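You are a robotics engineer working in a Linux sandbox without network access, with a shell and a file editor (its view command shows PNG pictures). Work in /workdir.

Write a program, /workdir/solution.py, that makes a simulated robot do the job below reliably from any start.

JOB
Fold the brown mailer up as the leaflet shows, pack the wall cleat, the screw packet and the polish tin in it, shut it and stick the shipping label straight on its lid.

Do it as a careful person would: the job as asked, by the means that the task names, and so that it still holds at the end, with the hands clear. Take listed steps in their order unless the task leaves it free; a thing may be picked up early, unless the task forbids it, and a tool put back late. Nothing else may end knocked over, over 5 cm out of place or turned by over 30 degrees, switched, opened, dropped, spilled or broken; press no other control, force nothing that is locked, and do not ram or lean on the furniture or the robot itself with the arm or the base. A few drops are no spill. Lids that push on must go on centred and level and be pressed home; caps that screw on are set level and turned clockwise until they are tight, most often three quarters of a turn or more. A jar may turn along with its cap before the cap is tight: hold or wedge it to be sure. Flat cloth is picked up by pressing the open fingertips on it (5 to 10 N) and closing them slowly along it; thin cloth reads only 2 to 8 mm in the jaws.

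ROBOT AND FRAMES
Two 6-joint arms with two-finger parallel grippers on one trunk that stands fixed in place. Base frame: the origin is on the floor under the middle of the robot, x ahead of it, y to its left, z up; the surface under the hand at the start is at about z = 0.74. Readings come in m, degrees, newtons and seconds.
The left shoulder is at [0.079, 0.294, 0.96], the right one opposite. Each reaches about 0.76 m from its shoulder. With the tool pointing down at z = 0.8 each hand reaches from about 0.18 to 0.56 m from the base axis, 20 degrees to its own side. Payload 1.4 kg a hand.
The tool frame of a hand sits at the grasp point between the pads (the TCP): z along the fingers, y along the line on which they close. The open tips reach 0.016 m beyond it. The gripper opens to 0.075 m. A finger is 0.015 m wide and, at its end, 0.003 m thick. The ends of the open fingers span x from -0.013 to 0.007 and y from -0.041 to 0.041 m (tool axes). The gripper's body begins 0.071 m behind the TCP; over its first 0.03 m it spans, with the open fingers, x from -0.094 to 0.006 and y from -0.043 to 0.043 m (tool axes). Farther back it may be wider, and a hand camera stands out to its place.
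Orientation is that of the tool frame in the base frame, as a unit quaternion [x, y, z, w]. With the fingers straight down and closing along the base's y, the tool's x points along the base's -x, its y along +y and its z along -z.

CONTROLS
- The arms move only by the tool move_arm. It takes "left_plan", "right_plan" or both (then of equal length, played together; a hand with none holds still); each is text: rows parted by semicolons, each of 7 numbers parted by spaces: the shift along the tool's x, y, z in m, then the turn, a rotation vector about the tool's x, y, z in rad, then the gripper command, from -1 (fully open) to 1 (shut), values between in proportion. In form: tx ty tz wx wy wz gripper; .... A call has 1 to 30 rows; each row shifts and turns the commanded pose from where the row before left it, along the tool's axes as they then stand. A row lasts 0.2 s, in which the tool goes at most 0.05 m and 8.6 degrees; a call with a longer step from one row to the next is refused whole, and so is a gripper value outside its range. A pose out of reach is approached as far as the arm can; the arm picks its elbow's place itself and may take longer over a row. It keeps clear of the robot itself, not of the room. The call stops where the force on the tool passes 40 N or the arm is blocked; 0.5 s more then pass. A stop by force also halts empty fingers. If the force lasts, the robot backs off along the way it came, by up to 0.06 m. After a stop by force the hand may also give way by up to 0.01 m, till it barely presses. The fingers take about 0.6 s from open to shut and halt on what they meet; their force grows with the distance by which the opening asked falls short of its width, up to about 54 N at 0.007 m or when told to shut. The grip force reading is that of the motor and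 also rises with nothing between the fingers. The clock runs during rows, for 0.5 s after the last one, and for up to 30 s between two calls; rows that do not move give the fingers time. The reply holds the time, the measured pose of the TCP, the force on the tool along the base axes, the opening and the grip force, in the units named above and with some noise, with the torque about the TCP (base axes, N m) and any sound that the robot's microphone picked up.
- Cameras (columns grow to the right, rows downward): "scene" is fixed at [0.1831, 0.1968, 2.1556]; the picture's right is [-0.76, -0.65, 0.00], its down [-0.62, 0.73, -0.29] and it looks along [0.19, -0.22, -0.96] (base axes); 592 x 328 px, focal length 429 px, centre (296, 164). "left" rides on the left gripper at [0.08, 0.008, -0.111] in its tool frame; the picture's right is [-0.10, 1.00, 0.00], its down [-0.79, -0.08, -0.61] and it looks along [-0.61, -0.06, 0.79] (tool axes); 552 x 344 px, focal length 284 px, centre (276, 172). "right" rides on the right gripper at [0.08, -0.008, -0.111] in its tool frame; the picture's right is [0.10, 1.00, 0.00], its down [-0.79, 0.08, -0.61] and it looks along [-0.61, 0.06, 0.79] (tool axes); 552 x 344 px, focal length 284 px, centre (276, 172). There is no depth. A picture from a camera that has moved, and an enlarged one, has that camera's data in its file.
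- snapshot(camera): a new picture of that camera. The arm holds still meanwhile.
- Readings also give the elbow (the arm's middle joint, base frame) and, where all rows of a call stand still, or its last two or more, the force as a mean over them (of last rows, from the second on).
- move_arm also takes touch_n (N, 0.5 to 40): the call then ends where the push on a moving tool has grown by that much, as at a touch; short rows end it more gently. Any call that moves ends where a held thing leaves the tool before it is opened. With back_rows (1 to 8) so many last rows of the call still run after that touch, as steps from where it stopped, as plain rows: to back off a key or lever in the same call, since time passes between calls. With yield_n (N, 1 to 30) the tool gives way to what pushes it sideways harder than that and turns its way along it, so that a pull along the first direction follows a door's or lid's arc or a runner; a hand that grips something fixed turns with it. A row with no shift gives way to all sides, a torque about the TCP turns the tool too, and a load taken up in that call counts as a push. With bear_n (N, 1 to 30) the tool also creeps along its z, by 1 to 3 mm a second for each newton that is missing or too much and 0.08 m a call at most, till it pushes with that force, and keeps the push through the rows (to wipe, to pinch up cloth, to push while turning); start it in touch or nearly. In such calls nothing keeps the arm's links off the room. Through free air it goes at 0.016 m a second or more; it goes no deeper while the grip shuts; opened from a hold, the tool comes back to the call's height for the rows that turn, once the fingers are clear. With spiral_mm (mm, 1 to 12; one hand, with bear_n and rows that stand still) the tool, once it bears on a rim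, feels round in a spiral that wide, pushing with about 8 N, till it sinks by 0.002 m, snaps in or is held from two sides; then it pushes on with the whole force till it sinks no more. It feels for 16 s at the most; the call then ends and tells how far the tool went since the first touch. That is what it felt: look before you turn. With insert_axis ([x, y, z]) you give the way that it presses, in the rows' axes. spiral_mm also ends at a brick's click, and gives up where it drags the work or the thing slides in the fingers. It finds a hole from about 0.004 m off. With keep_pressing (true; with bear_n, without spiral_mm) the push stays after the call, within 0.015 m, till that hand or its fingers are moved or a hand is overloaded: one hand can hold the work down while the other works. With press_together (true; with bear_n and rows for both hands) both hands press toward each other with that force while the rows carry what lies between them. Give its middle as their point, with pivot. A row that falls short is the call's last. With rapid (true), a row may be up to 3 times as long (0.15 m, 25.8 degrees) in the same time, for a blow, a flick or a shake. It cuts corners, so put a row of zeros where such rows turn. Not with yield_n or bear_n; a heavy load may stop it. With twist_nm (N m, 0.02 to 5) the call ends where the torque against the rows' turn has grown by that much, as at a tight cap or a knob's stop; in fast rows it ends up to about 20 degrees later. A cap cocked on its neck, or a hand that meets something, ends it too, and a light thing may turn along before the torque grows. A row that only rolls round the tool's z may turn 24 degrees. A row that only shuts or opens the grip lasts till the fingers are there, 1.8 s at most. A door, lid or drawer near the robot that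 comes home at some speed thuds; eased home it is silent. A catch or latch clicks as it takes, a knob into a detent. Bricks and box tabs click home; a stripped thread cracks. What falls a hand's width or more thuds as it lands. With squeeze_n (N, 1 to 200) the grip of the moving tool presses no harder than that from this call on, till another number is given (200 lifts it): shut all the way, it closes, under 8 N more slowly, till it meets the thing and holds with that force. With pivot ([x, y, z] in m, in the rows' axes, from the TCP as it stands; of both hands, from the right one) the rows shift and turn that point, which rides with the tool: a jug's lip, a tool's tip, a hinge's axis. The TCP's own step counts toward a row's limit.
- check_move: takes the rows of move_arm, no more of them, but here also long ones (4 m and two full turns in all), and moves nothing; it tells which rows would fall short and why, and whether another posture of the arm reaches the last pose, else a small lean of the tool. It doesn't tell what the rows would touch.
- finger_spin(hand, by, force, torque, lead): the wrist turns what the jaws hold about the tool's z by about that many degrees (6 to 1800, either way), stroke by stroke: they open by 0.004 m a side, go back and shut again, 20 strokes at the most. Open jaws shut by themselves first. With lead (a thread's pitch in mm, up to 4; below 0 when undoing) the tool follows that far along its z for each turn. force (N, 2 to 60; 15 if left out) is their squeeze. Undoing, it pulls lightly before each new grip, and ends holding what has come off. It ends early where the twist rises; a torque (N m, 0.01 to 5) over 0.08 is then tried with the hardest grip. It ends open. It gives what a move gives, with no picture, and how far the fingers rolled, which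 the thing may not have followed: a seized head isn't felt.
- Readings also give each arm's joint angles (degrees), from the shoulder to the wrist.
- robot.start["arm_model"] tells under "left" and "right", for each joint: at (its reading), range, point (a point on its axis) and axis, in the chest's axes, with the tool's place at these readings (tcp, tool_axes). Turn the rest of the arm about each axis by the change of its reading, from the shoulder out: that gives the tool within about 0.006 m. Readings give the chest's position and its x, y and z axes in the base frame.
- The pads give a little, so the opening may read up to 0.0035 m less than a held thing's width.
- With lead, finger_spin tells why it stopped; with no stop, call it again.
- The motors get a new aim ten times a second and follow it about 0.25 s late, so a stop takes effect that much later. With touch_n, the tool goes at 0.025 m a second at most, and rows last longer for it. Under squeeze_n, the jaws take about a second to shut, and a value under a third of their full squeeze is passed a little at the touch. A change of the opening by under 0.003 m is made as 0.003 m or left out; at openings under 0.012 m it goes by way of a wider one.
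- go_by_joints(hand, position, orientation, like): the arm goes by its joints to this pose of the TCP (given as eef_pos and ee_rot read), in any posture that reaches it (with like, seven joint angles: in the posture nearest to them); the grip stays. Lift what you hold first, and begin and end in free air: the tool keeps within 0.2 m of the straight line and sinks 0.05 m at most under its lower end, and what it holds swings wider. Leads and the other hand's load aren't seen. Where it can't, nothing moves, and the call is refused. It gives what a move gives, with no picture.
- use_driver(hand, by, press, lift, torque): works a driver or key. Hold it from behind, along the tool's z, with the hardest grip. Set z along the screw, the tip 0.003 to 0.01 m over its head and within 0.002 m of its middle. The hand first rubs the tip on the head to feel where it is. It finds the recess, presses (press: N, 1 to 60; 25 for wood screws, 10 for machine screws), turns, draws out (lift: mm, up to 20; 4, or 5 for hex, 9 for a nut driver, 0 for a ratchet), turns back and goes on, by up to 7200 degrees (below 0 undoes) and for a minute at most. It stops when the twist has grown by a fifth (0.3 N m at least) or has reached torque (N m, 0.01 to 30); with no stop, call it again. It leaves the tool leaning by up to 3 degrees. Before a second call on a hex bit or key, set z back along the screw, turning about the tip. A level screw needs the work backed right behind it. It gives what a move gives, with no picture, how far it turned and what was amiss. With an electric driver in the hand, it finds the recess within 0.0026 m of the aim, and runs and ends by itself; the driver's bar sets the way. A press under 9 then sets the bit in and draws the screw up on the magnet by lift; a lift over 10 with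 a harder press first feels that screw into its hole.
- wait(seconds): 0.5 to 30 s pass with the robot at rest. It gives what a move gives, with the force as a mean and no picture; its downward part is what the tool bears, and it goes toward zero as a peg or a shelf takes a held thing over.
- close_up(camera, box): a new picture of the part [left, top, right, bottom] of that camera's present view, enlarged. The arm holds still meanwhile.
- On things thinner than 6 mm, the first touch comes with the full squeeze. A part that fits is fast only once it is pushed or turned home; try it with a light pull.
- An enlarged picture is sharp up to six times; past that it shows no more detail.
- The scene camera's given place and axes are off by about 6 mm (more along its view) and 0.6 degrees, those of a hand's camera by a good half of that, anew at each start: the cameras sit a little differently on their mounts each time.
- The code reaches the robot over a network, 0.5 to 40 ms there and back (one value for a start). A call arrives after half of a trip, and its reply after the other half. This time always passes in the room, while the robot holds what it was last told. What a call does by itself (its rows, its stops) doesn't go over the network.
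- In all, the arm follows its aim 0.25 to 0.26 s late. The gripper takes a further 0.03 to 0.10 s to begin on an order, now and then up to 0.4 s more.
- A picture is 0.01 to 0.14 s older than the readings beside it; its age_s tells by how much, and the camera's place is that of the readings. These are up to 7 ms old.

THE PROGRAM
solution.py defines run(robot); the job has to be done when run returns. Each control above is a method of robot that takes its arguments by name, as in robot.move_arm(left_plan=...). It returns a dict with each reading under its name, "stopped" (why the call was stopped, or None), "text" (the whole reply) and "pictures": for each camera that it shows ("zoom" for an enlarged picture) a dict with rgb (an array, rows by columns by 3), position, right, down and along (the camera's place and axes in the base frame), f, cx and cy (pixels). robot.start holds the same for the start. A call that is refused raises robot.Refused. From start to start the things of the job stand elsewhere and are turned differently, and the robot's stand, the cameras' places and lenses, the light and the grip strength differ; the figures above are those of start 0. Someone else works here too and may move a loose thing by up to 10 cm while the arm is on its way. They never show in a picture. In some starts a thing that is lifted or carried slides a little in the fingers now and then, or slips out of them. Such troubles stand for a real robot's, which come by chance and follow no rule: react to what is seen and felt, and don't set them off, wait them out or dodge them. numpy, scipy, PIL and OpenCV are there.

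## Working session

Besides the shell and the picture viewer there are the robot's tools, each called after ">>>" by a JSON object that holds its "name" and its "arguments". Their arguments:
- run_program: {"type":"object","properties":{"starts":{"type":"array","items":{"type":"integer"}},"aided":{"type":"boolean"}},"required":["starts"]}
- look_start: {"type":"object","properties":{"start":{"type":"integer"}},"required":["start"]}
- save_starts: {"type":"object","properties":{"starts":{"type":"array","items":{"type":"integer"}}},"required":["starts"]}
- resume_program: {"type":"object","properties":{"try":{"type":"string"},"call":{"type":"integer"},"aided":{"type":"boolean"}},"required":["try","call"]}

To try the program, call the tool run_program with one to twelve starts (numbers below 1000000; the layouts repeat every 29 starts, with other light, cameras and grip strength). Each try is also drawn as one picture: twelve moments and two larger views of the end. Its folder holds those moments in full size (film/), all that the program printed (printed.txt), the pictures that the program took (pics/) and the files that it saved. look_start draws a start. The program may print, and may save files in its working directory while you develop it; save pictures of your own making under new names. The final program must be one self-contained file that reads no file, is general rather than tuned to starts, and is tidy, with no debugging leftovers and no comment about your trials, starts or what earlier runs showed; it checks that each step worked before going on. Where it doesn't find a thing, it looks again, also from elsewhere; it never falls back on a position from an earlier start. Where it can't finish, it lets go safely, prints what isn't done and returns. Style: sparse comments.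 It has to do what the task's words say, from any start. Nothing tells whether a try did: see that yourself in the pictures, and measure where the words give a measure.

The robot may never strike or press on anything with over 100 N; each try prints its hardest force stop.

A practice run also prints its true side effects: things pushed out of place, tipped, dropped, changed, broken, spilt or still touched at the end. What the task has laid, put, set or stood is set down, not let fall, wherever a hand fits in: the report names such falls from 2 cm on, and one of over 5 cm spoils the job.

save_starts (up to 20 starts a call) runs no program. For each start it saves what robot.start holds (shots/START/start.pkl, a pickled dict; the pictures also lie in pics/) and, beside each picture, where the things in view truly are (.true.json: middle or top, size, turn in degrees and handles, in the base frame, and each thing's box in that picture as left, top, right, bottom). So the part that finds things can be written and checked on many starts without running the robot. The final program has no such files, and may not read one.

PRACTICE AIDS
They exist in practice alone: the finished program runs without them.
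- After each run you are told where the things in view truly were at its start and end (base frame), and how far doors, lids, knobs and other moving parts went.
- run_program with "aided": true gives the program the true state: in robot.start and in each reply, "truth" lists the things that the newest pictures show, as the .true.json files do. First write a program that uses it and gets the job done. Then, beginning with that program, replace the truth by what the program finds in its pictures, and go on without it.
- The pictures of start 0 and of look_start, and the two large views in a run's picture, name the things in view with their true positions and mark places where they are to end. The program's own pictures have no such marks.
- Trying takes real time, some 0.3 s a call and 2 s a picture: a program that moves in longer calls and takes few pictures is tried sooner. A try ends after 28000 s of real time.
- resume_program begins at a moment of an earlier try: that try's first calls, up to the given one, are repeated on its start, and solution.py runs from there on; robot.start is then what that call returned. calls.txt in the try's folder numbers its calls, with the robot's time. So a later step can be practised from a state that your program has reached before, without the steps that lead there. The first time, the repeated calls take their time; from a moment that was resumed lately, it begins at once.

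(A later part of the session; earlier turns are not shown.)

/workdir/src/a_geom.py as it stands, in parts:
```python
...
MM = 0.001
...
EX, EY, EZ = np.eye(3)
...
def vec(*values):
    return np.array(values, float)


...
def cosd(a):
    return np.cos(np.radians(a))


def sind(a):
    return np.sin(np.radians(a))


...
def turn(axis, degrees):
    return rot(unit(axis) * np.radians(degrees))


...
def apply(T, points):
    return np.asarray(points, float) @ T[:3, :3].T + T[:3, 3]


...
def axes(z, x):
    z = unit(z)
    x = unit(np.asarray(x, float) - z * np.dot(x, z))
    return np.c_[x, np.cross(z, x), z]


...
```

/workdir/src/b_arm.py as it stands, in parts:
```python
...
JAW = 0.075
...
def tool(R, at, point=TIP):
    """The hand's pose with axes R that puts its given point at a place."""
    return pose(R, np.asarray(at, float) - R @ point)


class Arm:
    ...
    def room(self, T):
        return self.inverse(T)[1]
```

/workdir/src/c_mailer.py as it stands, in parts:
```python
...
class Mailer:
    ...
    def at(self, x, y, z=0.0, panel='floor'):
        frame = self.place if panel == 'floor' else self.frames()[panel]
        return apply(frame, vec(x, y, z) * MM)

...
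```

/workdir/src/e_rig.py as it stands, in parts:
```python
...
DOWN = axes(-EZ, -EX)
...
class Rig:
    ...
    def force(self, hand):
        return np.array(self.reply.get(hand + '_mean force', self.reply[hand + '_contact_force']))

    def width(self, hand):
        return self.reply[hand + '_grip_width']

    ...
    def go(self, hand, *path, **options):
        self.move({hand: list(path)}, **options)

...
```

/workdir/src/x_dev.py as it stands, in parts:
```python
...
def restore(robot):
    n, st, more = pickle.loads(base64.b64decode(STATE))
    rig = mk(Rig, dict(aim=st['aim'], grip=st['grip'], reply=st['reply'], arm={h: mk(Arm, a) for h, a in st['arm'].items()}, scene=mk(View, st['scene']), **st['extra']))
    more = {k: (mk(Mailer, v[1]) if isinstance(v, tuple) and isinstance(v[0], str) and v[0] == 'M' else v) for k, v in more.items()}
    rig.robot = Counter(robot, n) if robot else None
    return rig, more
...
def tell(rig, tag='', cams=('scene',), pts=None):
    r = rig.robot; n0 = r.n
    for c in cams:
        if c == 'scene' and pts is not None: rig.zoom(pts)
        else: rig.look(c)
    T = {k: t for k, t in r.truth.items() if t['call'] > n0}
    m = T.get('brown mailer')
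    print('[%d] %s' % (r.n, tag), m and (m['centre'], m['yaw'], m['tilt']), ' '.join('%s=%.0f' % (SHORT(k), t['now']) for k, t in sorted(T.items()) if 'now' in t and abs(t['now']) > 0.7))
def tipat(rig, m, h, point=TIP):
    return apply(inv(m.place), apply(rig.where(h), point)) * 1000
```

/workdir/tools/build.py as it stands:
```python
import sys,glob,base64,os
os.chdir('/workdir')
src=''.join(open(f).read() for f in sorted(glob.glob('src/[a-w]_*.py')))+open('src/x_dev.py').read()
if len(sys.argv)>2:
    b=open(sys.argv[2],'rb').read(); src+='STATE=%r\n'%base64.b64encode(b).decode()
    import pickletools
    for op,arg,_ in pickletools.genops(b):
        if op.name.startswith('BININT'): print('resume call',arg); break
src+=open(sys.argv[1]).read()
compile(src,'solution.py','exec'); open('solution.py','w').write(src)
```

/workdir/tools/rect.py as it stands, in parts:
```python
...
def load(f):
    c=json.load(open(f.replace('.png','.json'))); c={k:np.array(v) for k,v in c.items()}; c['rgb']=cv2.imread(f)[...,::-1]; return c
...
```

View /workdir/v/a.png

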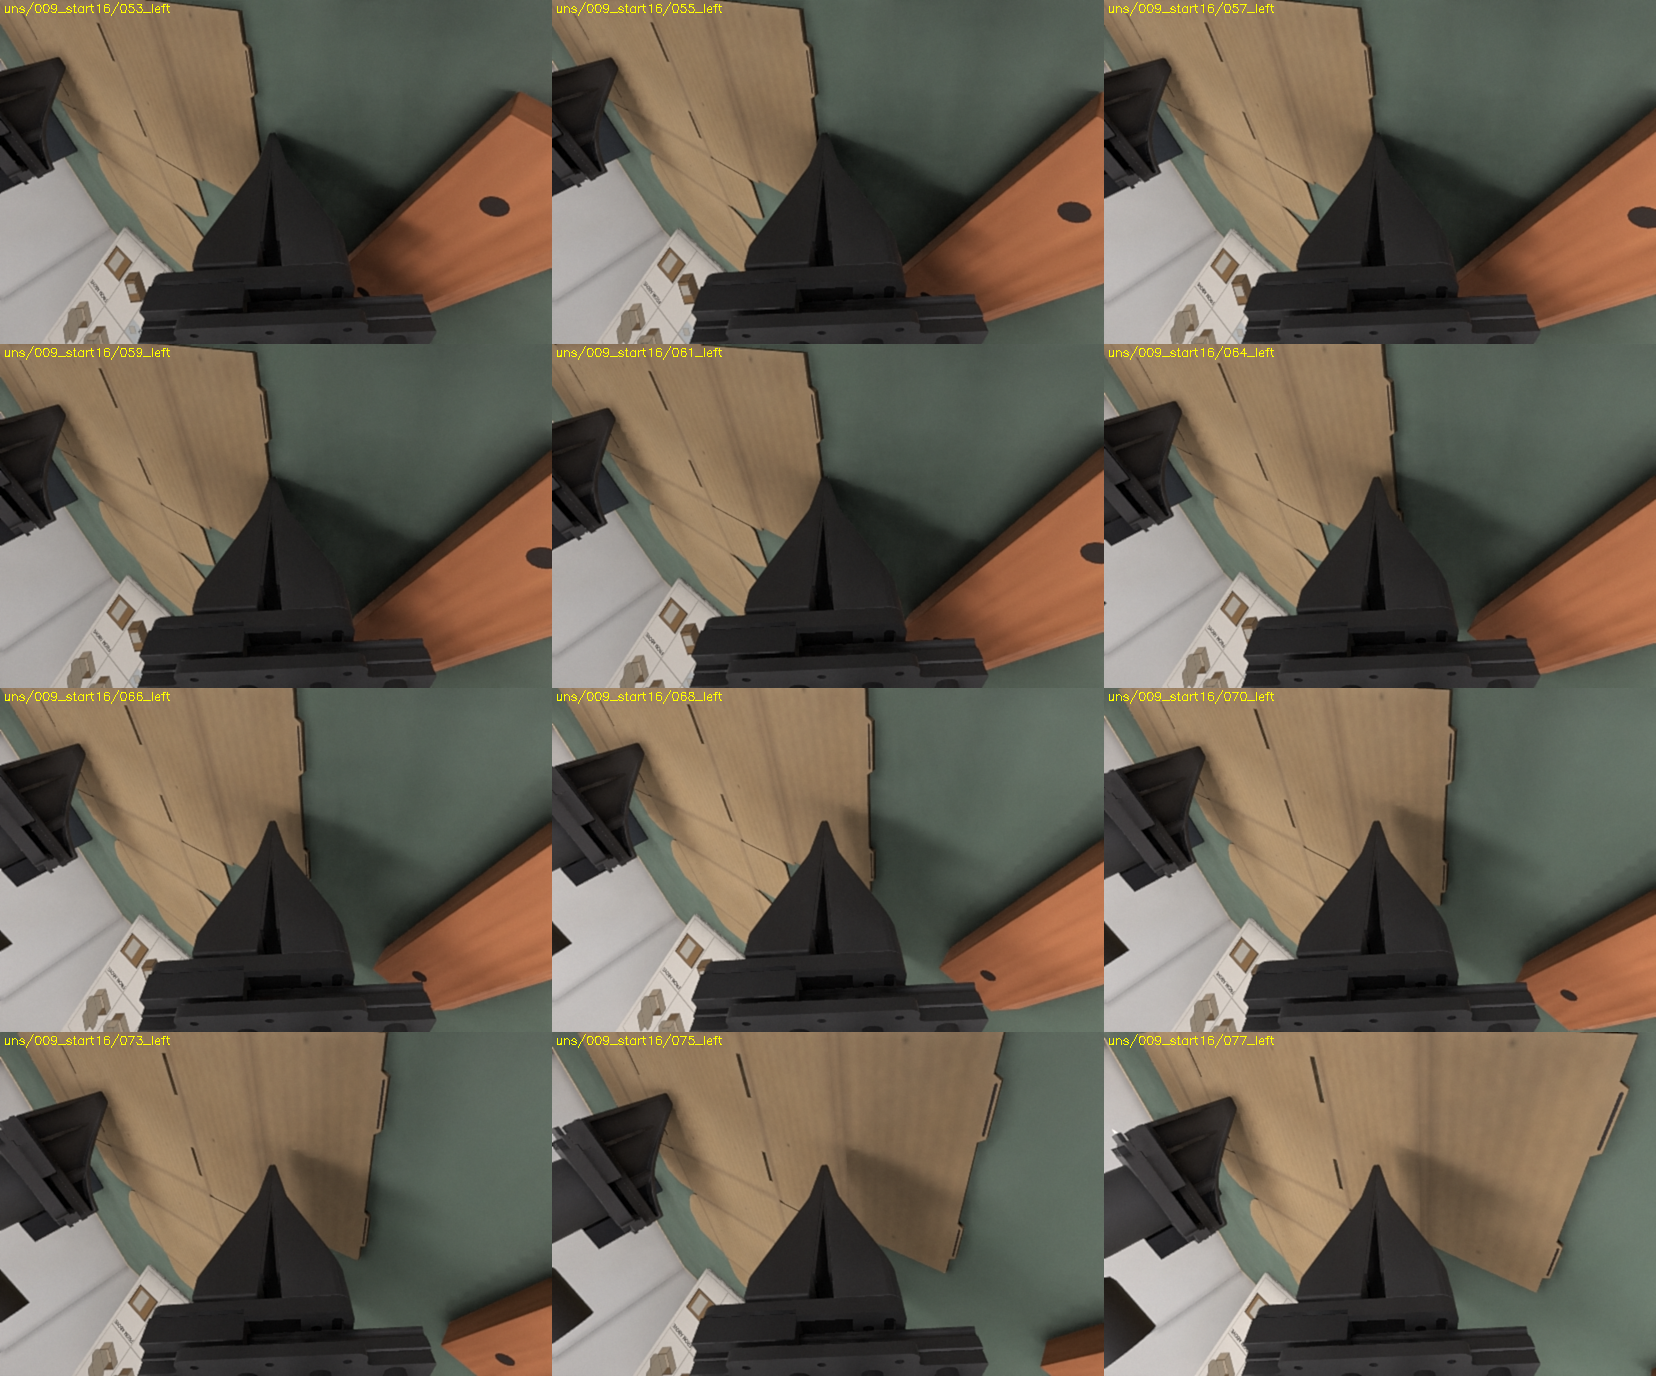

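View /workdir/runs/009_start16/film.png

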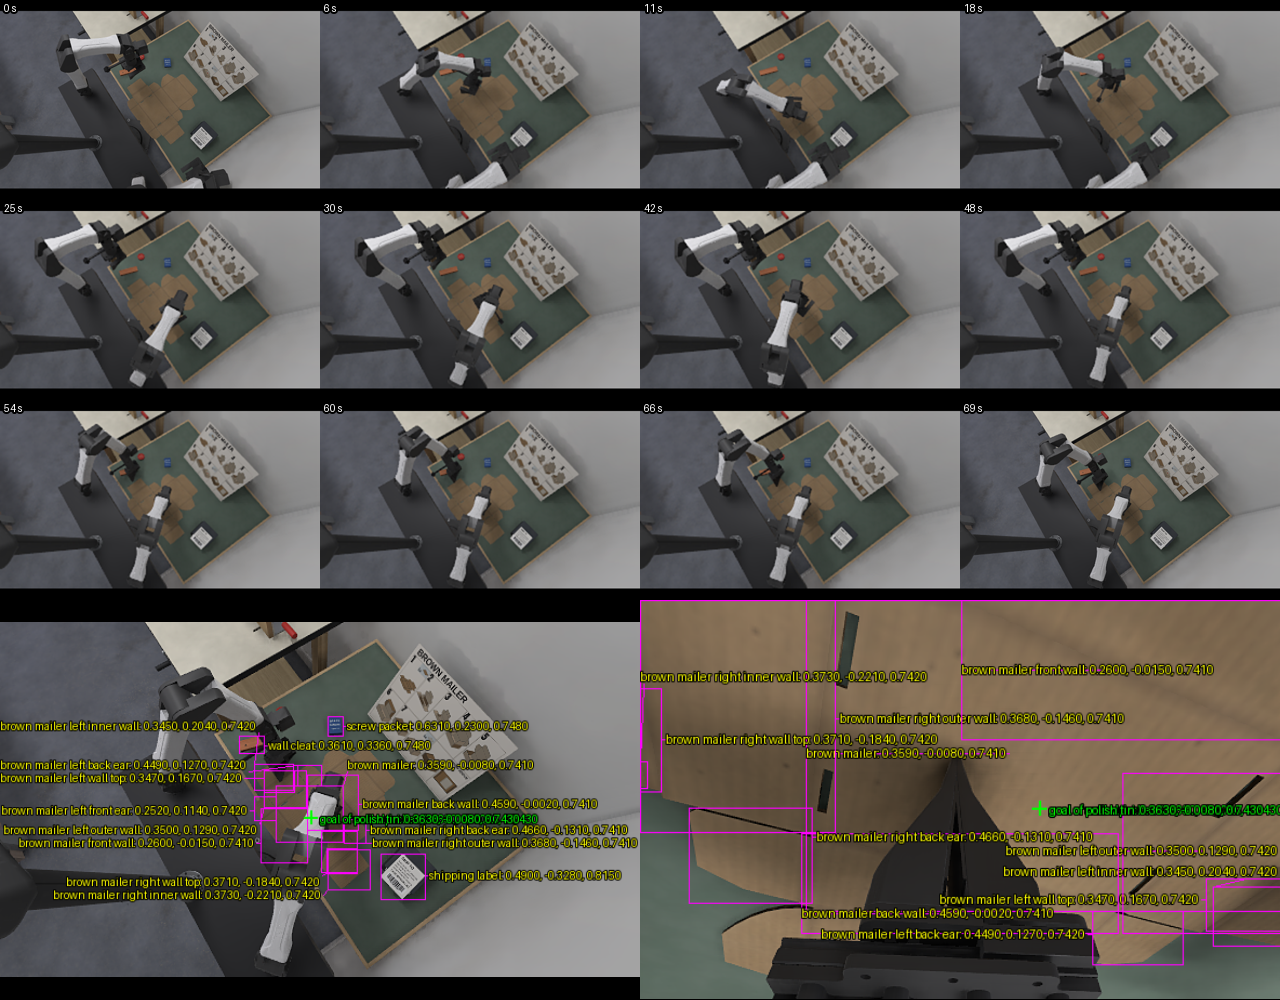

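```bash
cd /workdir && cat > src/x1.py <<'EOF'
def run(robot):
    rig,st=restore(robot); m=st['m']; W=m.way
    rig.go('right',(tool(turn(EZ,20)@DOWN,m.at(40,0,40)),0)); rig.go('right',tool(turn(EZ,20)@DOWN,m.at(40,0,-6)),step=0.01)
    print(rig.force('right'))
    P=apply(m.place,vec((-270,-70,0),(-100,70,60))*MM)
    for al in (12,35):
        R=axes(W(sind(al),0,-cosd(al)),W(0,-1,0))
        s=1 if R[2,1]<0 else -1
        pt=vec(0,s*37.5,16)*MM
        print('alpha',al,rig.arm['left'].room(tool(R,m.at(-260,0,0),pt)))
        rig.go('left',(tool(R,m.at(-256,0,50),pt),JAW)); rig.go('left',tool(R,m.at(-256,0,-2),pt),step=0.01,rest=2); print(tipat(rig,m,'left',pt),rig.force('left'))
        for x,z in ((-246,-2),(-238,-2),(-236,2),(-236,6),(-236,12),(-233,20),(-225,22)):
            rig.go('left',tool(R,m.at(x,0,z),pt),step=0.005,rest=2); print((x,z),tipat(rig,m,'left',pt),rig.force('left'),end=' '); tell(rig,'',cams=('left',))
        rig.go('left',tool(R,m.at(-270,0,30),pt),step=0.01)
        tell(rig,'',pts=P)
EOF
python3 tools/build.py src/x1.py runs/008_start16/ck_cal.pkl
```

```text
resume call 37
```

>>> {"name": "resume_program", "arguments": {"try": "008_start16", "call": 37, "aided": true}}

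```text
start 16: the program ran to its end; ended at 77 s after 38 calls; force stops 0; side effects: kit mailer is still touched; picture: runs/010_start16/film.png
truly, at the start (base frame, m): brown mailer middle [0.359, -0.008, 0.741], turned -86.0 degrees; wall cleat middle [0.361, 0.336, 0.748], turned 73.0 degrees; brown mailer inside top [0.363, -0.008, 0.743], turned -86.0 degrees; screw packet middle [0.631, 0.23, 0.748], turned -30.0 degrees; polish tin middle [0.496, 0.379, 0.748], turned -11.0 degrees; shipping label middle [0.49, -0.328, 0.815], turned -81.0 degrees; brown mailer left inner wall middle [0.345, 0.204, 0.741], turned to 0.0 degrees (shut 90.0, open 0.0); brown mailer left wall top middle [0.347, 0.167, 0.741], turned to 0.0 degrees (shut 90.0, open 0.0); brown mailer left outer wall middle [0.35, 0.129, 0.741], turned to 0.0 degrees (shut 90.0, open 0.0); brown mailer left front ear middle [0.252, 0.114, 0.741], turned to -0.0 degrees (shut 90.0, open 0.0); brown mailer left back ear middle [0.449, 0.128, 0.741], turned to 0.0 degrees (shut 90.0, open 0.0); brown mailer right inner wall middle [0.373, -0.221, 0.741], turned to 0.0 degrees (shut 90.0, open 0.0); label feeder middle [0.522, -0.323, 0.777], turned -81.0 degrees; brown mailer left lid wing middle [0.55, 0.123, 0.741], turned to 0.0 degrees (shut 90.0, open 0.0); brown mailer front wall middle [0.26, -0.015, 0.741], turned to 0.0 degrees (shut 90.0, open 0.0); brown mailer right wall top middle [0.371, -0.184, 0.741], turned to 0.0 degrees (shut 90.0, open 0.0)
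truly, at the end (base frame, m): brown mailer middle [0.359, -0.009, 0.741], turned -86.0 degrees; wall cleat middle [0.361, 0.336, 0.748], turned 73.0 degrees; brown mailer inside top [0.363, -0.008, 0.743], turned -86.0 degrees; screw packet middle [0.631, 0.23, 0.748], turned -30.0 degrees; polish tin middle [0.496, 0.379, 0.748], turned -11.0 degrees; shipping label middle [0.49, -0.328, 0.815], turned -81.0 degrees; brown mailer left inner wall middle [0.345, 0.204, 0.742], turned to 0.5 degrees (shut 90.0, open 0.0); brown mailer left wall top middle [0.347, 0.167, 0.742], turned to 0.3 degrees (shut 90.0, open 0.0); brown mailer right outer wall middle [0.368, -0.146, 0.741], turned to 0.0 degrees (shut 90.0, open 0.0); brown mailer front wall middle [0.26, -0.015, 0.741], turned to 0.0 degrees (shut 90.0, open 0.0); brown mailer back wall middle [0.459, -0.002, 0.741], turned to 0.0 degrees (shut 90.0, open 0.0); brown mailer left outer wall middle [0.35, 0.129, 0.742], turned to 0.3 degrees (shut 90.0, open 0.0); brown mailer right back ear middle [0.466, -0.131, 0.741], turned to 0.0 degrees (shut 90.0, open 0.0); brown mailer right wall top middle [0.371, -0.184, 0.742], turned to -0.0 degrees (shut 90.0, open 0.0); brown mailer left back ear middle [0.449, 0.127, 0.742], turned to 0.0 degrees (shut 90.0, open 0.0); brown mailer left front ear middle [0.252, 0.114, 0.742], turned to 0.0 degrees (shut 90.0, open 0.0)
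truly, parts that move: brown mailer left inner wall turns from 90 (shut) to 0 (open) degrees: 0 at the start, 0 to 4.3 on the way, 0.5 at the end; brown mailer left wall top turns from 90 (shut) to 0 (open) degrees: 0 at the start, 0 to 4.6 on the way, 0.3 at the end; brown mailer left outer wall turns from 90 (shut) to 0 (open) degrees: 0 at the start, 0 to 4 on the way, 0.3 at the end; brown mailer left front ear turns from 90 (shut) to 0 (open) degrees: -0 at the start, -0 to -0 on the way, 0 at the end; brown mailer left back ear turns from 90 (shut) to 0 (open) degrees: 0 at the start, 0 to 0 on the way, 0 at the end; brown mailer right inner wall turns from 90 (shut) to 0 (open) degrees: 0 at the start, 0 to 0 on the way, -0 at the end; brown mailer left lid wing turns from 90 (shut) to 0 (open) degrees: 0 at the start, 0 to 0 on the way, 0 at the end; brown mailer front wall turns from 90 (shut) to 0 (open) degrees: 0 at the start, 0 to 0 on the way, 0 at the end
[-1.9 -1.5 14.3]
alpha 12 52.47821510105636
[-258.9    1.    -0.7] [-0.2  0.2  2. ]
(-246, -2) [-251.    -0.7   -1.2] [-2.1  2.6  3.4] [43]  ([0.359, -0.008, 0.741], -86.0, 0) 
(-238, -2) [-245.1   -0.6   -1.1] [-3.7  3.5  2.3] [45]  ([0.359, -0.008, 0.741], -86.0, 0) 
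(-236, 2) [-244.8   -0.5    0.5] [-0.5  4.  -2.2] [47]  ([0.359, -0.008, 0.741], -86.0, 0) 
(-236, 6) [-244.8   -0.3    3.6] [ 1.3  3.4 -3.4] [49]  ([0.359, -0.008, 0.741], -86.0, 0) Louter=2
(-236, 12) [-244.5   -0.4    9.2] [ 0.1  3.3 -3.1] [51]  ([0.359, -0.008, 0.741], -86.0, 0) Linner=1 Louter=3 Ltop=1
(-233, 20) [-243.6   -0.5   17.5] [ 0.3  4.2 -2.6] [53]  ([0.359, -0.008, 0.741], -86.0, 0) Linner=3 Louter=4 Ltop=3
(-225, 22) [-242.2   -0.2   20.6] [ 1.   6.5 -1.9] [55]  ([0.359, -0.008, 0.741], -86.0, 0) Linner=4 Louter=4 Ltop=5
[57]  ([0.359, -0.008, 0.741], -86.0, 0) 
alpha 35 51.36005874107775
[-258.3   -2.    -0.6] [-0.4 -0.3  3.4]
(-246, -2) [-255.3   -2.5   -0.9] [ 2.2  9.6 11.5] [61]  ([0.359, -0.008, 0.741], -86.0, 0) 
(-238, -2) [-254.5   -2.7   -1.4] [-0.9 13.  17.4] [63]  ([0.359, -0.008, 0.741], -86.0, 0) 
(-236, 2) [-245.2   -0.1    0.3] [-0.4  4.   2.7] [65]  ([0.359, -0.008, 0.741], -86.0, 0) 
(-236, 6) [-245.3    0.2    1. ] [ 3.3  2.8 -2.3] [67]  ([0.359, -0.009, 0.741], -86.0, 0) 
(-236, 12) [-239.2    1.5    9.7] [ 2.2  1.1 -2.7] [69]  ([0.359, -0.009, 0.741], -86.0, 0) 
(-233, 20) [-235.3    1.3   17.3] [ 0.1  0.9 -3. ] [71]  ([0.359, -0.009, 0.741], -86.0, 0) 
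(-225, 22) [-227.9    0.7   21. ] [ 1.3  0.4 -1.7] [73]  ([0.359, -0.009, 0.741], -86.0, 0) 
[75]  ([0.359, -0.009, 0.741], -86.0, 0)
```

```bash
cd /workdir && cat > src/x1.py <<'EOF'
def run(robot):
    rig,st=restore(robot); m=st['m']; W=m.way
    Rr=turn(EX,25)@turn(EZ,20)@DOWN
    rig.go('right',(tool(Rr,m.at(90,40,40)),0)); rig.go('right',tool(Rr,m.at(90,40,-6)),step=0.01)
    print(rig.force('right'))
    P=apply(m.place,vec((-170,-140,0),(100,0,60))*MM)
    al=10
    R=axes(W(0,sind(al),-cosd(al)),W(-1,0,0))
    R=axes(W(0,sind(al),-cosd(al)),W(1,0,0)) if rig.arm['left'].room(tool(R,m.at(-60,-100,0)))<5 else R
    s=1 if R[2,1]<0 else -1
    pt=vec(0,s*37.5,16)*MM
    T=lambda y,z: tool(R,m.at(-60,y,z),pt)
    print('room',rig.arm['left'].room(T(-145,0)), R)
    rig.go('left',(T(-145,50),JAW)); rig.go('left',T(-145,0),step=0.01,rest=2); print(tipat(rig,m,'left',pt),rig.force('left'))
    arc=lambda a,r: (-65.6-r*cosd(a), r*sind(a))
    for y,z in ((-136,0),(-126,0),arc(8,60),arc(16,60),arc(26,60),arc(36,60),(-100,30),(-85,30),(-70,30),(-110,30),(-50,30),(-110,30),(-25,25),(-110,30)):
        rig.go('left',T(y,z),step=0.005 if z<24 else 0.015,rest=2); print((round(y),round(z)),tipat(rig,m,'left',pt),rig.force('left'),end=' '); tell(rig,'',pts=P)
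    robot.wait(seconds=20);tell(rig,'',pts=P)
EOF
python3 tools/build.py src/x1.py runs/008_start16/ck_cal.pkl
```

```text
resume call 37
```

>>> {"name": "resume_program", "arguments": {"try": "008_start16", "call": 37, "aided": true}}

```text
start 16: the program ran to its end; ended at 95 s after 34 calls; force stops 0; side effects: kit mailer is still touched; picture: runs/011_start16/film.png
truly, at the start (base frame, m): brown mailer middle [0.359, -0.008, 0.741], turned -86.0 degrees; wall cleat middle [0.361, 0.336, 0.748], turned 73.0 degrees; brown mailer inside top [0.363, -0.008, 0.743], turned -86.0 degrees; screw packet middle [0.631, 0.23, 0.748], turned -30.0 degrees; polish tin middle [0.496, 0.379, 0.748], turned -11.0 degrees; shipping label middle [0.49, -0.328, 0.815], turned -81.0 degrees; brown mailer left inner wall middle [0.345, 0.204, 0.741], turned to 0.0 degrees (shut 90.0, open 0.0); brown mailer left wall top middle [0.347, 0.167, 0.741], turned to 0.0 degrees (shut 90.0, open 0.0); brown mailer left outer wall middle [0.35, 0.129, 0.741], turned to 0.0 degrees (shut 90.0, open 0.0); brown mailer left front ear middle [0.252, 0.114, 0.741], turned to -0.0 degrees (shut 90.0, open 0.0); brown mailer left back ear middle [0.449, 0.128, 0.741], turned to 0.0 degrees (shut 90.0, open 0.0); brown mailer right inner wall middle [0.373, -0.221, 0.741], turned to 0.0 degrees (shut 90.0, open 0.0); label feeder middle [0.522, -0.323, 0.777], turned -81.0 degrees; brown mailer left lid wing middle [0.55, 0.123, 0.741], turned to 0.0 degrees (shut 90.0, open 0.0); brown mailer front wall middle [0.26, -0.015, 0.741], turned to 0.0 degrees (shut 90.0, open 0.0); brown mailer right wall top middle [0.371, -0.184, 0.741], turned to 0.0 degrees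 (shut 90.0, open 0.0)
truly, at the end (base frame, m): brown mailer middle [0.361, -0.005, 0.741], turned -87.0 degrees; wall cleat middle [0.361, 0.336, 0.748], turned 73.0 degrees; brown mailer inside top [0.365, -0.005, 0.743], turned -87.0 degrees; screw packet middle [0.631, 0.23, 0.748], turned -30.0 degrees; polish tin middle [0.496, 0.379, 0.748], turned -11.0 degrees; shipping label middle [0.49, -0.328, 0.815], turned -81.0 degrees; brown mailer right outer wall middle [0.367, -0.143, 0.742], turned to 0.0 degrees (shut 90.0, open 0.0); brown mailer right back ear middle [0.466, -0.13, 0.742], turned to 0.0 degrees (shut 90.0, open 0.0); brown mailer front wall middle [0.261, -0.01, 0.742], turned to 1.2 degrees (shut 90.0, open 0.0); brown mailer left front ear middle [0.257, 0.12, 0.742], turned to -0.0 degrees (shut 90.0, open 0.0); brown mailer right wall top middle [0.369, -0.181, 0.742], turned to -0.0 degrees (shut 90.0, open 0.0); brown mailer back wall middle [0.461, -0.001, 0.741], turned to 0.0 degrees (shut 90.0, open 0.0); brown mailer right inner wall middle [0.371, -0.218, 0.742], turned to -0.0 degrees (shut 90.0, open 0.0); brown mailer left outer wall middle [0.355, 0.133, 0.742], turned to -0.0 degrees (shut 90.0, open 0.0); brown mailer right front ear middle [0.268, -0.139, 0.742], turned to 0.0 degrees (shut 90.0, open 0.0); brown mailer left wall top middle [0.353, 0.17, 0.742], turned to -0.0 degrees (shut 90.0, open 0.0)
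truly, parts that move: brown mailer left inner wall turns from 90 (shut) to 0 (open) degrees: 0 at the start, 0 to 0 on the way, 0 at the end; brown mailer left wall top turns from 90 (shut) to 0 (open) degrees: 0 at the start, 0 to 0 on the way, -0 at the end; brown mailer left outer wall turns from 90 (shut) to 0 (open) degrees: 0 at the start, 0 to 0 on the way, -0 at the end; brown mailer left front ear turns from 90 (shut) to 0 (open) degrees: -0 at the start, -0 to -0 on the way, -0 at the end; brown mailer left back ear turns from 90 (shut) to 0 (open) degrees: 0 at the start, 0 to 0 on the way, -0 at the end; brown mailer right inner wall turns from 90 (shut) to 0 (open) degrees: 0 at the start, 0 to 0 on the way, -0 at the end; brown mailer left lid wing turns from 90 (shut) to 0 (open) degrees: 0 at the start, 0 to 0 on the way, 0 at the end; brown mailer front wall turns from 90 (shut) to 0 (open) degrees: 0 at the start, 0 to 1.3 on the way, 1.2 at the end
[-0.9 -4.7 15.5]
room 56.429595652172715 [[-0.1  1.   0.2]
 [ 1.   0.1  0. ]
 [-0.   0.2 -1. ]]
[ -59.8 -146.4    0.4] [-0.4 -0.1  2. ]
(-136, 0) [ -60.5 -137.6   -0. ] [-1.9  2.6  1.4] [43]  ([0.359, -0.008, 0.741], -86.0, 0) 
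(-126, 0) [ -63.2 -130.3    0.5] [-4.2  3.3  1.2] [45]  ([0.361, -0.007, 0.741], -87.0, 0) 
(-125, 8) [ -62.6 -129.7    6.8] [-1.3 -0.4 -3.4] [47]  ([0.361, -0.006, 0.741], -88.0, 0) front=1
(-123, 17) [ -58.1 -125.    13.8] [-0.3 -0.7 -3.1] [49]  ([0.361, -0.006, 0.741], -88.0, 0) front=1
(-120, 26) [ -58.  -120.6   23.7] [-0.6 -0.5 -2.4] [51]  ([0.361, -0.006, 0.741], -88.0, 0) front=1
(-114, 35) [ -57.9 -115.3   32.8] [-0.1 -0.4 -2.5] [53]  ([0.361, -0.006, 0.741], -88.0, 0) front=1
(-100, 30) [ -59.2 -101.6   30.3] [-2.5  2.9  1.1] [55]  ([0.361, -0.006, 0.741], -88.0, 0) front=1
(-85, 30) [-56.7 -84.6  29.9] [-2.4  3.4  1. ] [57]  ([0.361, -0.006, 0.741], -88.0, 0) front=1
(-70, 30) [-57.8 -70.4  29.2] [-2.5  3.4  0.9] [59]  ([0.361, -0.006, 0.741], -88.0, 0) front=1
(-110, 30) [ -61.  -110.3   28.2] [ 2.3 -3.4 -1.7] [61]  ([0.361, -0.006, 0.741], -87.0, 0) front=1
(-50, 30) [-58.7 -47.2  31.1] [-2.5  3.   0.8] [63]  ([0.361, -0.006, 0.741], -87.0, 0) front=1
(-110, 30) [ -61.2 -110.7   28.2] [ 2.  -2.9 -1.6] [65]  ([0.361, -0.006, 0.741], -87.0, 0) front=1
(-25, 25) [-58.8 -22.1  25.3] [-3.1  3.   0.6] [67]  ([0.361, -0.006, 0.741], -87.0, 0) front=1
(-110, 30) [ -62.4 -111.1   28.9] [ 2.2 -3.4 -1.7] [69]  ([0.361, -0.006, 0.741], -87.0, 0) front=1
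[70]  ([0.361, -0.005, 0.741], -87.0, 0) front=1
```

```bash
cd /workdir && cat > src/x1.py <<'EOF'
def run(robot):
    rig,st=restore(robot); m=st['m']; W=m.way
    P=apply(m.place,vec((-170,-140,0),(100,0,60))*MM)
    RR=lambda al: axes(W(0,sind(al),-cosd(al)),W(-1,0,0))
    R=RR(10)
    s=1 if R[2,1]<0 else -1
    po=vec(0,s*37.5,16)*MM; pi=vec(0,-s*37.5,16)*MM
    X=-40
    def show(t): print(t,tipat(rig,m,'left',po),tipat(rig,m,'left',pi),rig.force('left'),round(rig.width('left')*1000,1),rig.reply['left_finger_force'],end=' '); tell(rig,'',pts=P)
    T=lambda y,z: tool(R,m.at(X,y,z),po)
    rig.go('left',(T(-143,50),JAW)); rig.go('left',T(-143,0),step=0.01,rest=2)
    rig.go('left',T(-133,0),step=0.005,rest=2); show('edge')
    rig.go('left',tool(RR(2.5),m.at(X,-58.5,-7),pi),step=0.003,rest=2); show('down')
    rig.go('left',(tool(RR(2.5),m.at(X,-58.5,-7),pi),0),rest=4,squeeze_n=10); show('squeeze')
    for al in (-3,-10,-20,-30,-40):
        rig.go('left',tool(RR(al),m.at(X,-58.5,-7),pi),swing=3,rest=2); show(al)
    rig.go('left',(tool(RR(-40),m.at(X,-58.5,-7),pi),JAW),rest=4); show('open')
    rig.go('left',tool(RR(-40),m.at(X,-58.5,80),pi),rest=2); show('up')
EOF
python3 tools/build.py src/x1.py runs/008_start16/ck_cal.pkl
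```

```text
resume call 37
```

>>> {"name": "resume_program", "arguments": {"try": "008_start16", "call": 37, "aided": true}}

```text
start 16: the program crashed; ended at 71 s after 21 calls; force stops 0; side effects: none; picture: runs/012_start16/film.png
truly, at the start (base frame, m): brown mailer middle [0.359, -0.008, 0.741], turned -86.0 degrees; wall cleat middle [0.361, 0.336, 0.748], turned 73.0 degrees; brown mailer inside top [0.363, -0.008, 0.743], turned -86.0 degrees; screw packet middle [0.631, 0.23, 0.748], turned -30.0 degrees; polish tin middle [0.496, 0.379, 0.748], turned -11.0 degrees; shipping label middle [0.49, -0.328, 0.815], turned -81.0 degrees; brown mailer left inner wall middle [0.345, 0.204, 0.741], turned to 0.0 degrees (shut 90.0, open 0.0); brown mailer left wall top middle [0.347, 0.167, 0.741], turned to 0.0 degrees (shut 90.0, open 0.0); brown mailer left outer wall middle [0.35, 0.129, 0.741], turned to 0.0 degrees (shut 90.0, open 0.0); brown mailer left front ear middle [0.252, 0.114, 0.741], turned to -0.0 degrees (shut 90.0, open 0.0); brown mailer left back ear middle [0.449, 0.128, 0.741], turned to 0.0 degrees (shut 90.0, open 0.0); brown mailer right inner wall middle [0.373, -0.221, 0.741], turned to 0.0 degrees (shut 90.0, open 0.0); label feeder middle [0.522, -0.323, 0.777], turned -81.0 degrees; brown mailer left lid wing middle [0.55, 0.123, 0.741], turned to 0.0 degrees (shut 90.0, open 0.0); brown mailer front wall middle [0.26, -0.015, 0.741], turned to 0.0 degrees (shut 90.0, open 0.0); brown mailer right wall top middle [0.371, -0.184, 0.741], turned to 0.0 degrees (shut 90.0, open 0.0)
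truly, at the end (base frame, m): brown mailer middle [0.358, -0.009, 0.742], turned -86.0 degrees; wall cleat middle [0.361, 0.336, 0.748], turned 73.0 degrees; brown mailer inside top [0.362, -0.009, 0.743], turned -86.0 degrees; screw packet middle [0.631, 0.23, 0.748], turned -30.0 degrees; polish tin middle [0.496, 0.379, 0.748], turned -11.0 degrees; shipping label middle [0.49, -0.328, 0.815], turned -81.0 degrees; brown mailer front wall middle [0.259, -0.016, 0.747], turned to 10.1 degrees (shut 90.0, open 0.0); brown mailer left front ear middle [0.25, 0.113, 0.747], turned to 0.0 degrees (shut 90.0, open 0.0); brown mailer left outer wall middle [0.348, 0.129, 0.742], turned to 0.0 degrees (shut 90.0, open 0.0); brown mailer left wall top middle [0.345, 0.167, 0.742], turned to -0.0 degrees (shut 90.0, open 0.0); brown mailer right front ear middle [0.269, -0.145, 0.747], turned to 0.0 degrees (shut 90.0, open 0.0); brown mailer back wall middle [0.457, -0.002, 0.742], turned to -0.1 degrees (shut 90.0, open 0.0); brown mailer right outer wall middle [0.367, -0.146, 0.742], turned to 0.1 degrees (shut 90.0, open 0.0); brown mailer left inner wall middle [0.342, 0.204, 0.742], turned to -0.0 degrees (shut 90.0, open 0.0); brown mailer left back ear middle [0.447, 0.127, 0.742], turned to 0.0 degrees (shut 90.0, open 0.0); brown mailer right wall top middle [0.37, -0.184, 0.742], turned to -0.0 degrees (shut 90.0, open 0.0)
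truly, parts that move: brown mailer left inner wall turns from 90 (shut) to 0 (open) degrees: 0 at the start, 0 to 0 on the way, -0 at the end; brown mailer left wall top turns from 90 (shut) to 0 (open) degrees: 0 at the start, 0 to 0 on the way, -0 at the end; brown mailer left outer wall turns from 90 (shut) to 0 (open) degrees: 0 at the start, 0 to 0 on the way, 0 at the end; brown mailer left front ear turns from 90 (shut) to 0 (open) degrees: -0 at the start, -0 to -0 on the way, 0 at the end; brown mailer left back ear turns from 90 (shut) to 0 (open) degrees: 0 at the start, 0 to 0 on the way, 0 at the end; brown mailer right inner wall turns from 90 (shut) to 0 (open) degrees: 0 at the start, 0 to 0 on the way, 0 at the end; brown mailer left lid wing turns from 90 (shut) to 0 (open) degrees: 0 at the start, 0 to 0 on the way, 0 at the end; brown mailer front wall turns from 90 (shut) to 0 (open) degrees: 0 at the start, 0 to 28.3 on the way, 10.1 at the end
edge [ -40.2 -134.6   -0.2] [-40.7 -60.7  12.5] [-2.2  3.   1.9] 75.1 0.0 [41]  ([0.359, -0.008, 0.741], -86.0, 0) 
down [ -40.4 -131.4   -2.9] [-41.5 -56.5   2.4] [-7.6 -1.4 20.3] 74.9 0.0 [43]  ([0.362, -0.009, 0.741], -86.0, 0) front=3
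squeeze [ -40.7 -131.1   -2.7] [-41.6 -56.3   2.4] [-6.6 -4.2 21.6] 74.3 12.1 [45]  ([0.362, -0.009, 0.741], -86.0, 0) front=3
-3 [ -40.5 -131.3    4.2] [-41.4 -56.3   2.2] [-6.3 -1.5 19.2] 74.2 10.9 [47]  ([0.362, -0.009, 0.741], -86.0, 0) front=9
-10 [ -40.9 -130.4   13.5] [-41.5 -56.2   2.3] [-4.5 -1.  17.5] 73.8 9.1 [49]  ([0.362, -0.009, 0.741], -86.0, 0) front=17
-20 [ -41.1 -127.9   27.2] [-41.9 -57.2   2.2] [-1.5 -1.2 17. ] 72.0 5.2 [51]  ([0.362, -0.009, 0.741], -86.0, 0) front=28
-30 [ -41.2 -124.4   36.6] [-42.9 -59.5  -1. ] [-0.8  0.7 10.3] 54.4 0.1 [53]  ([0.36, -0.009, 0.742], -86.0, 0) front=10
-40 [ -39.6 -114.4   40.6] [-40.  -56.2  -6.6] [-1.9  1.5  1.9] 29.3 0.0 [55]  ([0.358, -0.009, 0.742], -86.0, 0) front=10
open [ -38.5 -125.7   56. ] [-41.  -70.9   4.9] [ 2.2 -4.   7.6] 74.0 0.1 [57]  ([0.358, -0.009, 0.742], -86.0, 0) front=10
Traceback (most recent call last):
  File "solution.py", line 674, in run
    rig.go('left',tool(RR(-40),m.at(X,-58.5,80),pi),rest=2); show('up')
    ~~~~~~^^^^^^^^^^^^^^^^^^^^^^^^^^^^^^^^^^^^^^^^^^^^^^^^^
  File "solution.py", line 503, in go
    self.move({hand: list(path)}, **options)
    ~~~~~~~~~^^^^^^^^^^^^^^^^^^^^^^^^^^^^^^^
  File "solution.py", line 481, in move
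    self.play(tracks, **options)
    ~~~~~~~~~^^^^^^^^^^^^^^^^^^^
  File "solution.py", line 500, in play
    raise Trouble(self.reply['stopped'] or text[text.index('out of reach'):].split('\n')[0])
<run_path>.Trouble: out of reach, approached as far as the arm can: row 3 (row 3: joint 4 at its end (1 is at the shoulder); short by 0.011 m and 0.0 degrees)
```

```bash
cd /workdir && cat > src/x1.py <<'EOF'
def run(robot):
    rig,st=restore(robot); m=st['m']; W=m.way
    P=apply(m.place,vec((-170,-140,0),(100,0,60))*MM)
    RR=lambda al: axes(W(0,sind(al),-cosd(al)),W(-1,0,0))
    R=RR(10)
    s=1 if R[2,1]<0 else -1
    po=vec(0,s*37.5,16)*MM; pi=vec(0,-s*37.5,16)*MM
    X=-40
    def show(t): print(t,tipat(rig,m,'left',po),rig.force('left'),round(rig.width('left')*1000,1),rig.reply['left_finger_force'],end=' '); tell(rig,'',pts=P)
    T=lambda y,z: tool(R,m.at(X,y,z),po)
    rig.go('left',(T(-143,50),JAW)); rig.go('left',T(-143,0),step=0.01,rest=2)
    rig.go('left',T(-135,0),step=0.005,rest=2); show('edge')
    rig.go('left',tool(RR(2.5),m.at(X,-61.5,-7),pi),step=0.003,rest=2); show('down')
    rig.go('left',(tool(RR(2.5),m.at(X,-61.5,-7),pi),0),rest=4,squeeze_n=25); show('squeeze')
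    for al in (-10,-20,-30):
        rig.go('left',tool(RR(al),m.at(X,-61.5,-7),pi),swing=3,rest=2); show(al)
    rig.go('left',(tool(RR(-30),m.at(X,-61.5,-2),pi),JAW),rest=4); show('open')
    rig.go('left',tool(RR(-30),m.at(X,-70,30),pi),T(-150,60),rest=2); show('up')
    Rr=turn(EX,35)@turn(EZ,20)@DOWN
    rig.go('right',(tool(Rr,m.at(30,30,40)),0)); rig.go('right',tool(Rr,m.at(30,30,-10)),step=0.01)
    R=RR(20)
    rig.go('left',T(-150,4),step=0.02)
    for y,z in ((-125,6),(-110,15),(-90,25),(-70,30),(-120,30),(-50,30),(-110,30),(-25,22),(-110,30)):
        rig.go('left',T(y,z),step=0.01,rest=2); show((y,z))
    robot.wait(seconds=20);tell(rig,'',pts=P)
EOF
python3 tools/build.py src/x1.py runs/008_start16/ck_cal.pkl
```

```text
resume call 37
```

>>> {"name": "resume_program", "arguments": {"try": "008_start16", "call": 37, "aided": true}}

```text
start 16: the program crashed; ended at 73 s after 21 calls; force stops 0; side effects: kit mailer is still touched; picture: runs/013_start16/film.png
truly, at the start (base frame, m): brown mailer middle [0.359, -0.008, 0.741], turned -86.0 degrees; wall cleat middle [0.361, 0.336, 0.748], turned 73.0 degrees; brown mailer inside top [0.363, -0.008, 0.743], turned -86.0 degrees; screw packet middle [0.631, 0.23, 0.748], turned -30.0 degrees; polish tin middle [0.496, 0.379, 0.748], turned -11.0 degrees; shipping label middle [0.49, -0.328, 0.815], turned -81.0 degrees; brown mailer left inner wall middle [0.345, 0.204, 0.741], turned to 0.0 degrees (shut 90.0, open 0.0); brown mailer left wall top middle [0.347, 0.167, 0.741], turned to 0.0 degrees (shut 90.0, open 0.0); brown mailer left outer wall middle [0.35, 0.129, 0.741], turned to 0.0 degrees (shut 90.0, open 0.0); brown mailer left front ear middle [0.252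, 0.114, 0.741], turned to -0.0 degrees (shut 90.0, open 0.0); brown mailer left back ear middle [0.449, 0.128, 0.741], turned to 0.0 degrees (shut 90.0, open 0.0); brown mailer right inner wall middle [0.373, -0.221, 0.741], turned to 0.0 degrees (shut 90.0, open 0.0); label feeder middle [0.522, -0.323, 0.777], turned -81.0 degrees; brown mailer left lid wing middle [0.55, 0.123, 0.741], turned to 0.0 degrees (shut 90.0, open 0.0); brown mailer front wall middle [0.26, -0.015, 0.741], turned to 0.0 degrees (shut 90.0, open 0.0); brown mailer right wall top middle [0.371, -0.184, 0.741], turned to 0.0 degrees (shut 90.0, open 0.0)
truly, at the end (base frame, m): brown mailer middle [0.361, -0.002, 0.741], turned -86.0 degrees; wall cleat middle [0.361, 0.336, 0.748], turned 73.0 degrees; brown mailer inside top [0.365, -0.002, 0.743], turned -86.0 degrees; screw packet middle [0.631, 0.23, 0.748], turned -30.0 degrees; polish tin middle [0.496, 0.379, 0.748], turned -11.0 degrees; shipping label middle [0.49, -0.328, 0.815], turned -81.0 degrees; brown mailer front wall middle [0.262, -0.008, 0.748], turned to 11.0 degrees (shut 90.0, open 0.0); brown mailer back wall middle [0.461, 0.004, 0.741], turned to 0.0 degrees (shut 90.0, open 0.0); brown mailer right outer wall middle [0.37, -0.14, 0.742], turned to 0.0 degrees (shut 90.0, open 0.0); brown mailer right back ear middle [0.468, -0.125, 0.742], turned to 0.0 degrees (shut 90.0, open 0.0); brown mailer left front ear middle [0.255, 0.121, 0.748], turned to 0.0 degrees (shut 90.0, open 0.0); brown mailer right front ear middle [0.272, -0.138, 0.748], turned to 0.0 degrees (shut 90.0, open 0.0); brown mailer right inner wall middle [0.375, -0.215, 0.742], turned to -0.0 degrees (shut 90.0, open 0.0); brown mailer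 left outer wall middle [0.352, 0.136, 0.742], turned to 0.0 degrees (shut 90.0, open 0.0); brown mailer lid middle [0.559, 0.011, 0.742], turned to -0.0 degrees (shut 90.0, open 0.0); brown mailer left back ear middle [0.451, 0.133, 0.742], turned to 0.0 degrees (shut 90.0, open 0.0)
truly, parts that move: brown mailer left inner wall turns from 90 (shut) to 0 (open) degrees: 0 at the start, 0 to 0 on the way, -0 at the end; brown mailer left wall top turns from 90 (shut) to 0 (open) degrees: 0 at the start, 0 to 0 on the way, -0 at the end; brown mailer left outer wall turns from 90 (shut) to 0 (open) degrees: 0 at the start, 0 to 0.1 on the way, 0 at the end; brown mailer left front ear turns from 90 (shut) to 0 (open) degrees: -0 at the start, -0 to -0 on the way, 0 at the end; brown mailer left back ear turns from 90 (shut) to 0 (open) degrees: 0 at the start, 0 to 0 on the way, 0 at the end; brown mailer right inner wall turns from 90 (shut) to 0 (open) degrees: 0 at the start, 0 to 0 on the way, -0 at the end; brown mailer left lid wing turns from 90 (shut) to 0 (open) degrees: 0 at the start, 0 to 0 on the way, 0 at the end; brown mailer front wall turns from 90 (shut) to 0 (open) degrees: 0 at the start, 0 to 38.3 on the way, 11 at the end
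edge [ -40.2 -136.9   -0.4] [-2.1  2.9  1.8] 75.1 0.0 [41]  ([0.359, -0.008, 0.741], -86.0, 0) 
down [ -39.6 -132.9   -3.8] [-6.5 -1.3 19.8] 74.9 0.0 [43]  ([0.36, -0.008, 0.741], -86.0, 0) front=2
squeeze [ -40.  -134.3   -2.7] [-6.8 -3.7 21.7] 70.0 22.6 [45]  ([0.361, -0.008, 0.741], -86.0, 0) front=3
-10 [ -39.9 -135.3   13.9] [-4.5 -0.9 16.7] 65.5 22.7 [47]  ([0.361, -0.008, 0.741], -86.0, 0) front=16
-20 [ -40.3 -132.1   26.6] [-3.1 -0.  14.2] 65.3 21.8 [49]  ([0.361, -0.008, 0.741], -86.0, 0) front=26
-30 [ -40.7 -128.6   41.6] [-0.3 -1.3 14.3] 58.9 22.6 [51]  ([0.361, -0.008, 0.741], -86.0, 0) front=38
open [ -40.7 -132.4   44.1] [ 2.7 -3.4  7.3] 74.5 0.1 [53]  ([0.361, -0.008, 0.742], -86.0, 0) front=10
up [ -40.7 -151.6   59.5] [ 1.3 -3.5 -0.7] 74.9 0.0 [55]  ([0.361, -0.008, 0.742], -86.0, 0) front=11
Traceback (most recent call last):
  File "solution.py", line 678, in run
    rig.go('left',T(-150,4),step=0.02)
    ~~~~~~^^^^^^^^^^^^^^^^^^^^^^^^^^^^
  File "solution.py", line 503, in go
    self.move({hand: list(path)}, **options)
    ~~~~~~~~~^^^^^^^^^^^^^^^^^^^^^^^^^^^^^^^
  File "solution.py", line 481, in move
    self.play(tracks, **options)
    ~~~~~~~~~^^^^^^^^^^^^^^^^^^^
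  File "solution.py", line 500, in play
    raise Trouble(self.reply['stopped'] or text[text.index('out of reach'):].split('\n')[0])
<run_path>.Trouble: out of reach, approached as far as the arm can: row 1 (row 1: the arm would meet the robot's body; short by 0.015 m and 3.0 degrees)
```

```bash
cd /workdir && python3 - <<'EOF'
import json,glob
f=sorted(glob.glob('shots/16/pics/*scene*.true.json'))[0]
for t in json.load(open(f)): print(t)
EOF
ls v | head -50
```

```text
time_s
things
a.png
b.png
```

```bash
cd /workdir && python3 - <<'EOF'
import json,glob
f=sorted(glob.glob('shots/16/pics/*scene*.true.json'))[0]
for t in json.load(open(f))['things']: print(t)
EOF
ls runs/*/pics | grep -c png; ls runs/003_start1/pics runs/004_start1/pics | head -40
```

```text
{'name': 'brown mailer', 'centre': [0.359, -0.008, 0.741], 'size': [0.206, 0.131, 0.003], 'yaw': -86.0, 'tilt': 0, 'foot_top_z': [0.74, 0.743], 'box': [255, 151, 317, 215]}
{'name': 'wall cleat', 'centre': [0.361, 0.336, 0.748], 'size': [0.044, 0.13, 0.016], 'yaw': 73.0, 'tilt': 0, 'foot_top_z': [0.74, 0.756], 'box': [221, 105, 252, 121]}
{'name': 'brown mailer inside', 'top': [0.363, -0.008, 0.743], 'size': [0.162, 0.104], 'yaw': -86.0}
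{'name': 'screw packet', 'centre': [0.631, 0.23, 0.748], 'size': [0.048, 0.07, 0.016], 'yaw': -30.0, 'tilt': 0, 'foot_top_z': [0.74, 0.756], 'box': [303, 87, 317, 105]}
{'name': 'polish tin', 'centre': [0.496, 0.379, 0.748], 'size': [0.052, 0.052, 0.016], 'yaw': -11.0, 'tilt': 0, 'foot_top_z': [0.74, 0.756], 'box': [258, 81, 267, 91]}
{'name': 'shipping label', 'centre': [0.49, -0.328, 0.815], 'size': [0.092, 0.1, 0.0], 'yaw': -81.0, 'tilt': 0, 'foot_top_z': [0.814, 0.816], 'box': [352, 214, 393, 256]}
{'name': 'brown mailer left inner wall', 'centre': [0.345, 0.204, 0.741], 'handles': [[0.343, 0.231, 0.741]], 'moves': 'turns', 'axis': [1.0, 0.07, 0.0], 'pivot': [0.347, 0.17, 0.741], 'now': 0.0, 'shut_open': [90.0, 0.0], 'box': [235, 124, 271, 155]}
{'name': 'brown mailer left wall top', 'centre': [0.347, 0.167, 0.741], 'moves': 'turns', 'axis': [1.0, 0.07, 0.0], 'pivot': [0.347, 0.164, 0.741], 'now': 0.0, 'shut_open': [90.0, 0.0], 'box': [244, 137, 272, 157]}
{'name': 'brown mailer left outer wall', 'centre': [0.35, 0.129, 0.741], 'moves': 'turns', 'axis': [1.0, 0.07, 0.0], 'pivot': [0.352, 0.095, 0.741], 'now': 0.0, 'shut_open': [90.0, 0.0], 'box': [244, 137, 283, 171]}
{'name': 'brown mailer left front ear', 'centre': [0.252, 0.114, 0.741], 'handles': [[0.254, 0.138, 0.741]], 'moves': 'turns', 'axis': [1.0, 0.07, 0.0], 'pivot': [0.252, 0.085, 0.741], 'now': -0.0, 'shut_open': [90.0, 0.0], 'box': [235, 161, 255, 183]}
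{'name': 'brown mailer left back ear', 'centre': [0.449, 0.128, 0.741], 'handles': [[0.443, 0.151, 0.741]], 'moves': 'turns', 'axis': [1.0, 0.07, 0.0], 'pivot': [0.453, 0.098, 0.741], 'now': 0.0, 'shut_open': [90.0, 0.0], 'box': [275, 132, 297, 151]}
{'name': 'brown mailer right inner wall', 'centre': [0.373, -0.221, 0.741], 'handles': [[0.375, -0.247, 0.741]], 'moves': 'turns', 'axis': [-1.0, -0.07, 0.0], 'pivot': [0.371, -0.187, 0.741], 'now': 0.0, 'shut_open': [90.0, 0.0], 'box': [303, 210, 342, 247]}
{'name': 'label feeder', 'centre': [0.522, -0.323, 0.777], 'size': [0.12, 0.118, 0.075], 'yaw': -81.0, 'tilt': 0, 'foot_top_z': [0.74, 0.815], 'box': [352, 203, 404, 252]}
{'name': 'brown mailer left lid wing', 'centre': [0.55, 0.123, 0.741], 'handles': [[0.562, 0.15, 0.741]], 'moves': 'turns', 'axis': [1.0, 0.07, 0.0], 'pivot': [0.549, 0.097, 0.741], 'now': 0.0, 'shut_open': [90.0, 0.0], 'box': [298, 116, 323, 141]}
{'name': 'brown mailer front wall', 'centre': [0.26, -0.015, 0.741], 'moves': 'turns', 'axis': [-0.07, 1.0, 0.0], 'pivot': [0.294, -0.013, 0.741], 'now': 0.0, 'shut_open': [90.0, 0.0], 'box': [241, 172, 289, 227]}
{'name': 'brown mailer right wall top', 'centre': [0.371, -0.184, 0.741], 'moves': 'turns', 'axis': [-1.0, -0.07, 0.0], 'pivot': [0.371, -0.18, 0.741], 'now': 0.0, 'shut_open': [90.0, 0.0], 'box': [302, 209, 330, 232]}
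228
runs/003_start1/pics:
000_left.json
000_left.png
000_right.json
000_right.png
000_scene.json
000_scene.png
001_zoom.json
001_zoom.png
002_zoom.json
002_zoom.png
003_zoom.json
003_zoom.png
004_zoom.json
004_zoom.png
005_zoom.json
005_zoom.png
006_zoom.json
006_zoom.png
007_zoom.json
007_zoom.png

runs/004_start1/pics:
000_left.json
000_left.png
000_right.json
000_right.png
000_scene.json
000_scene.png
009_scene.json
009_scene.png
010_zoom.json
010_zoom.png
011_zoom.json
011_zoom.png
012_zoom.json
012_zoom.png
013_zoom.json
013_zoom.png
014_zoom.json
```

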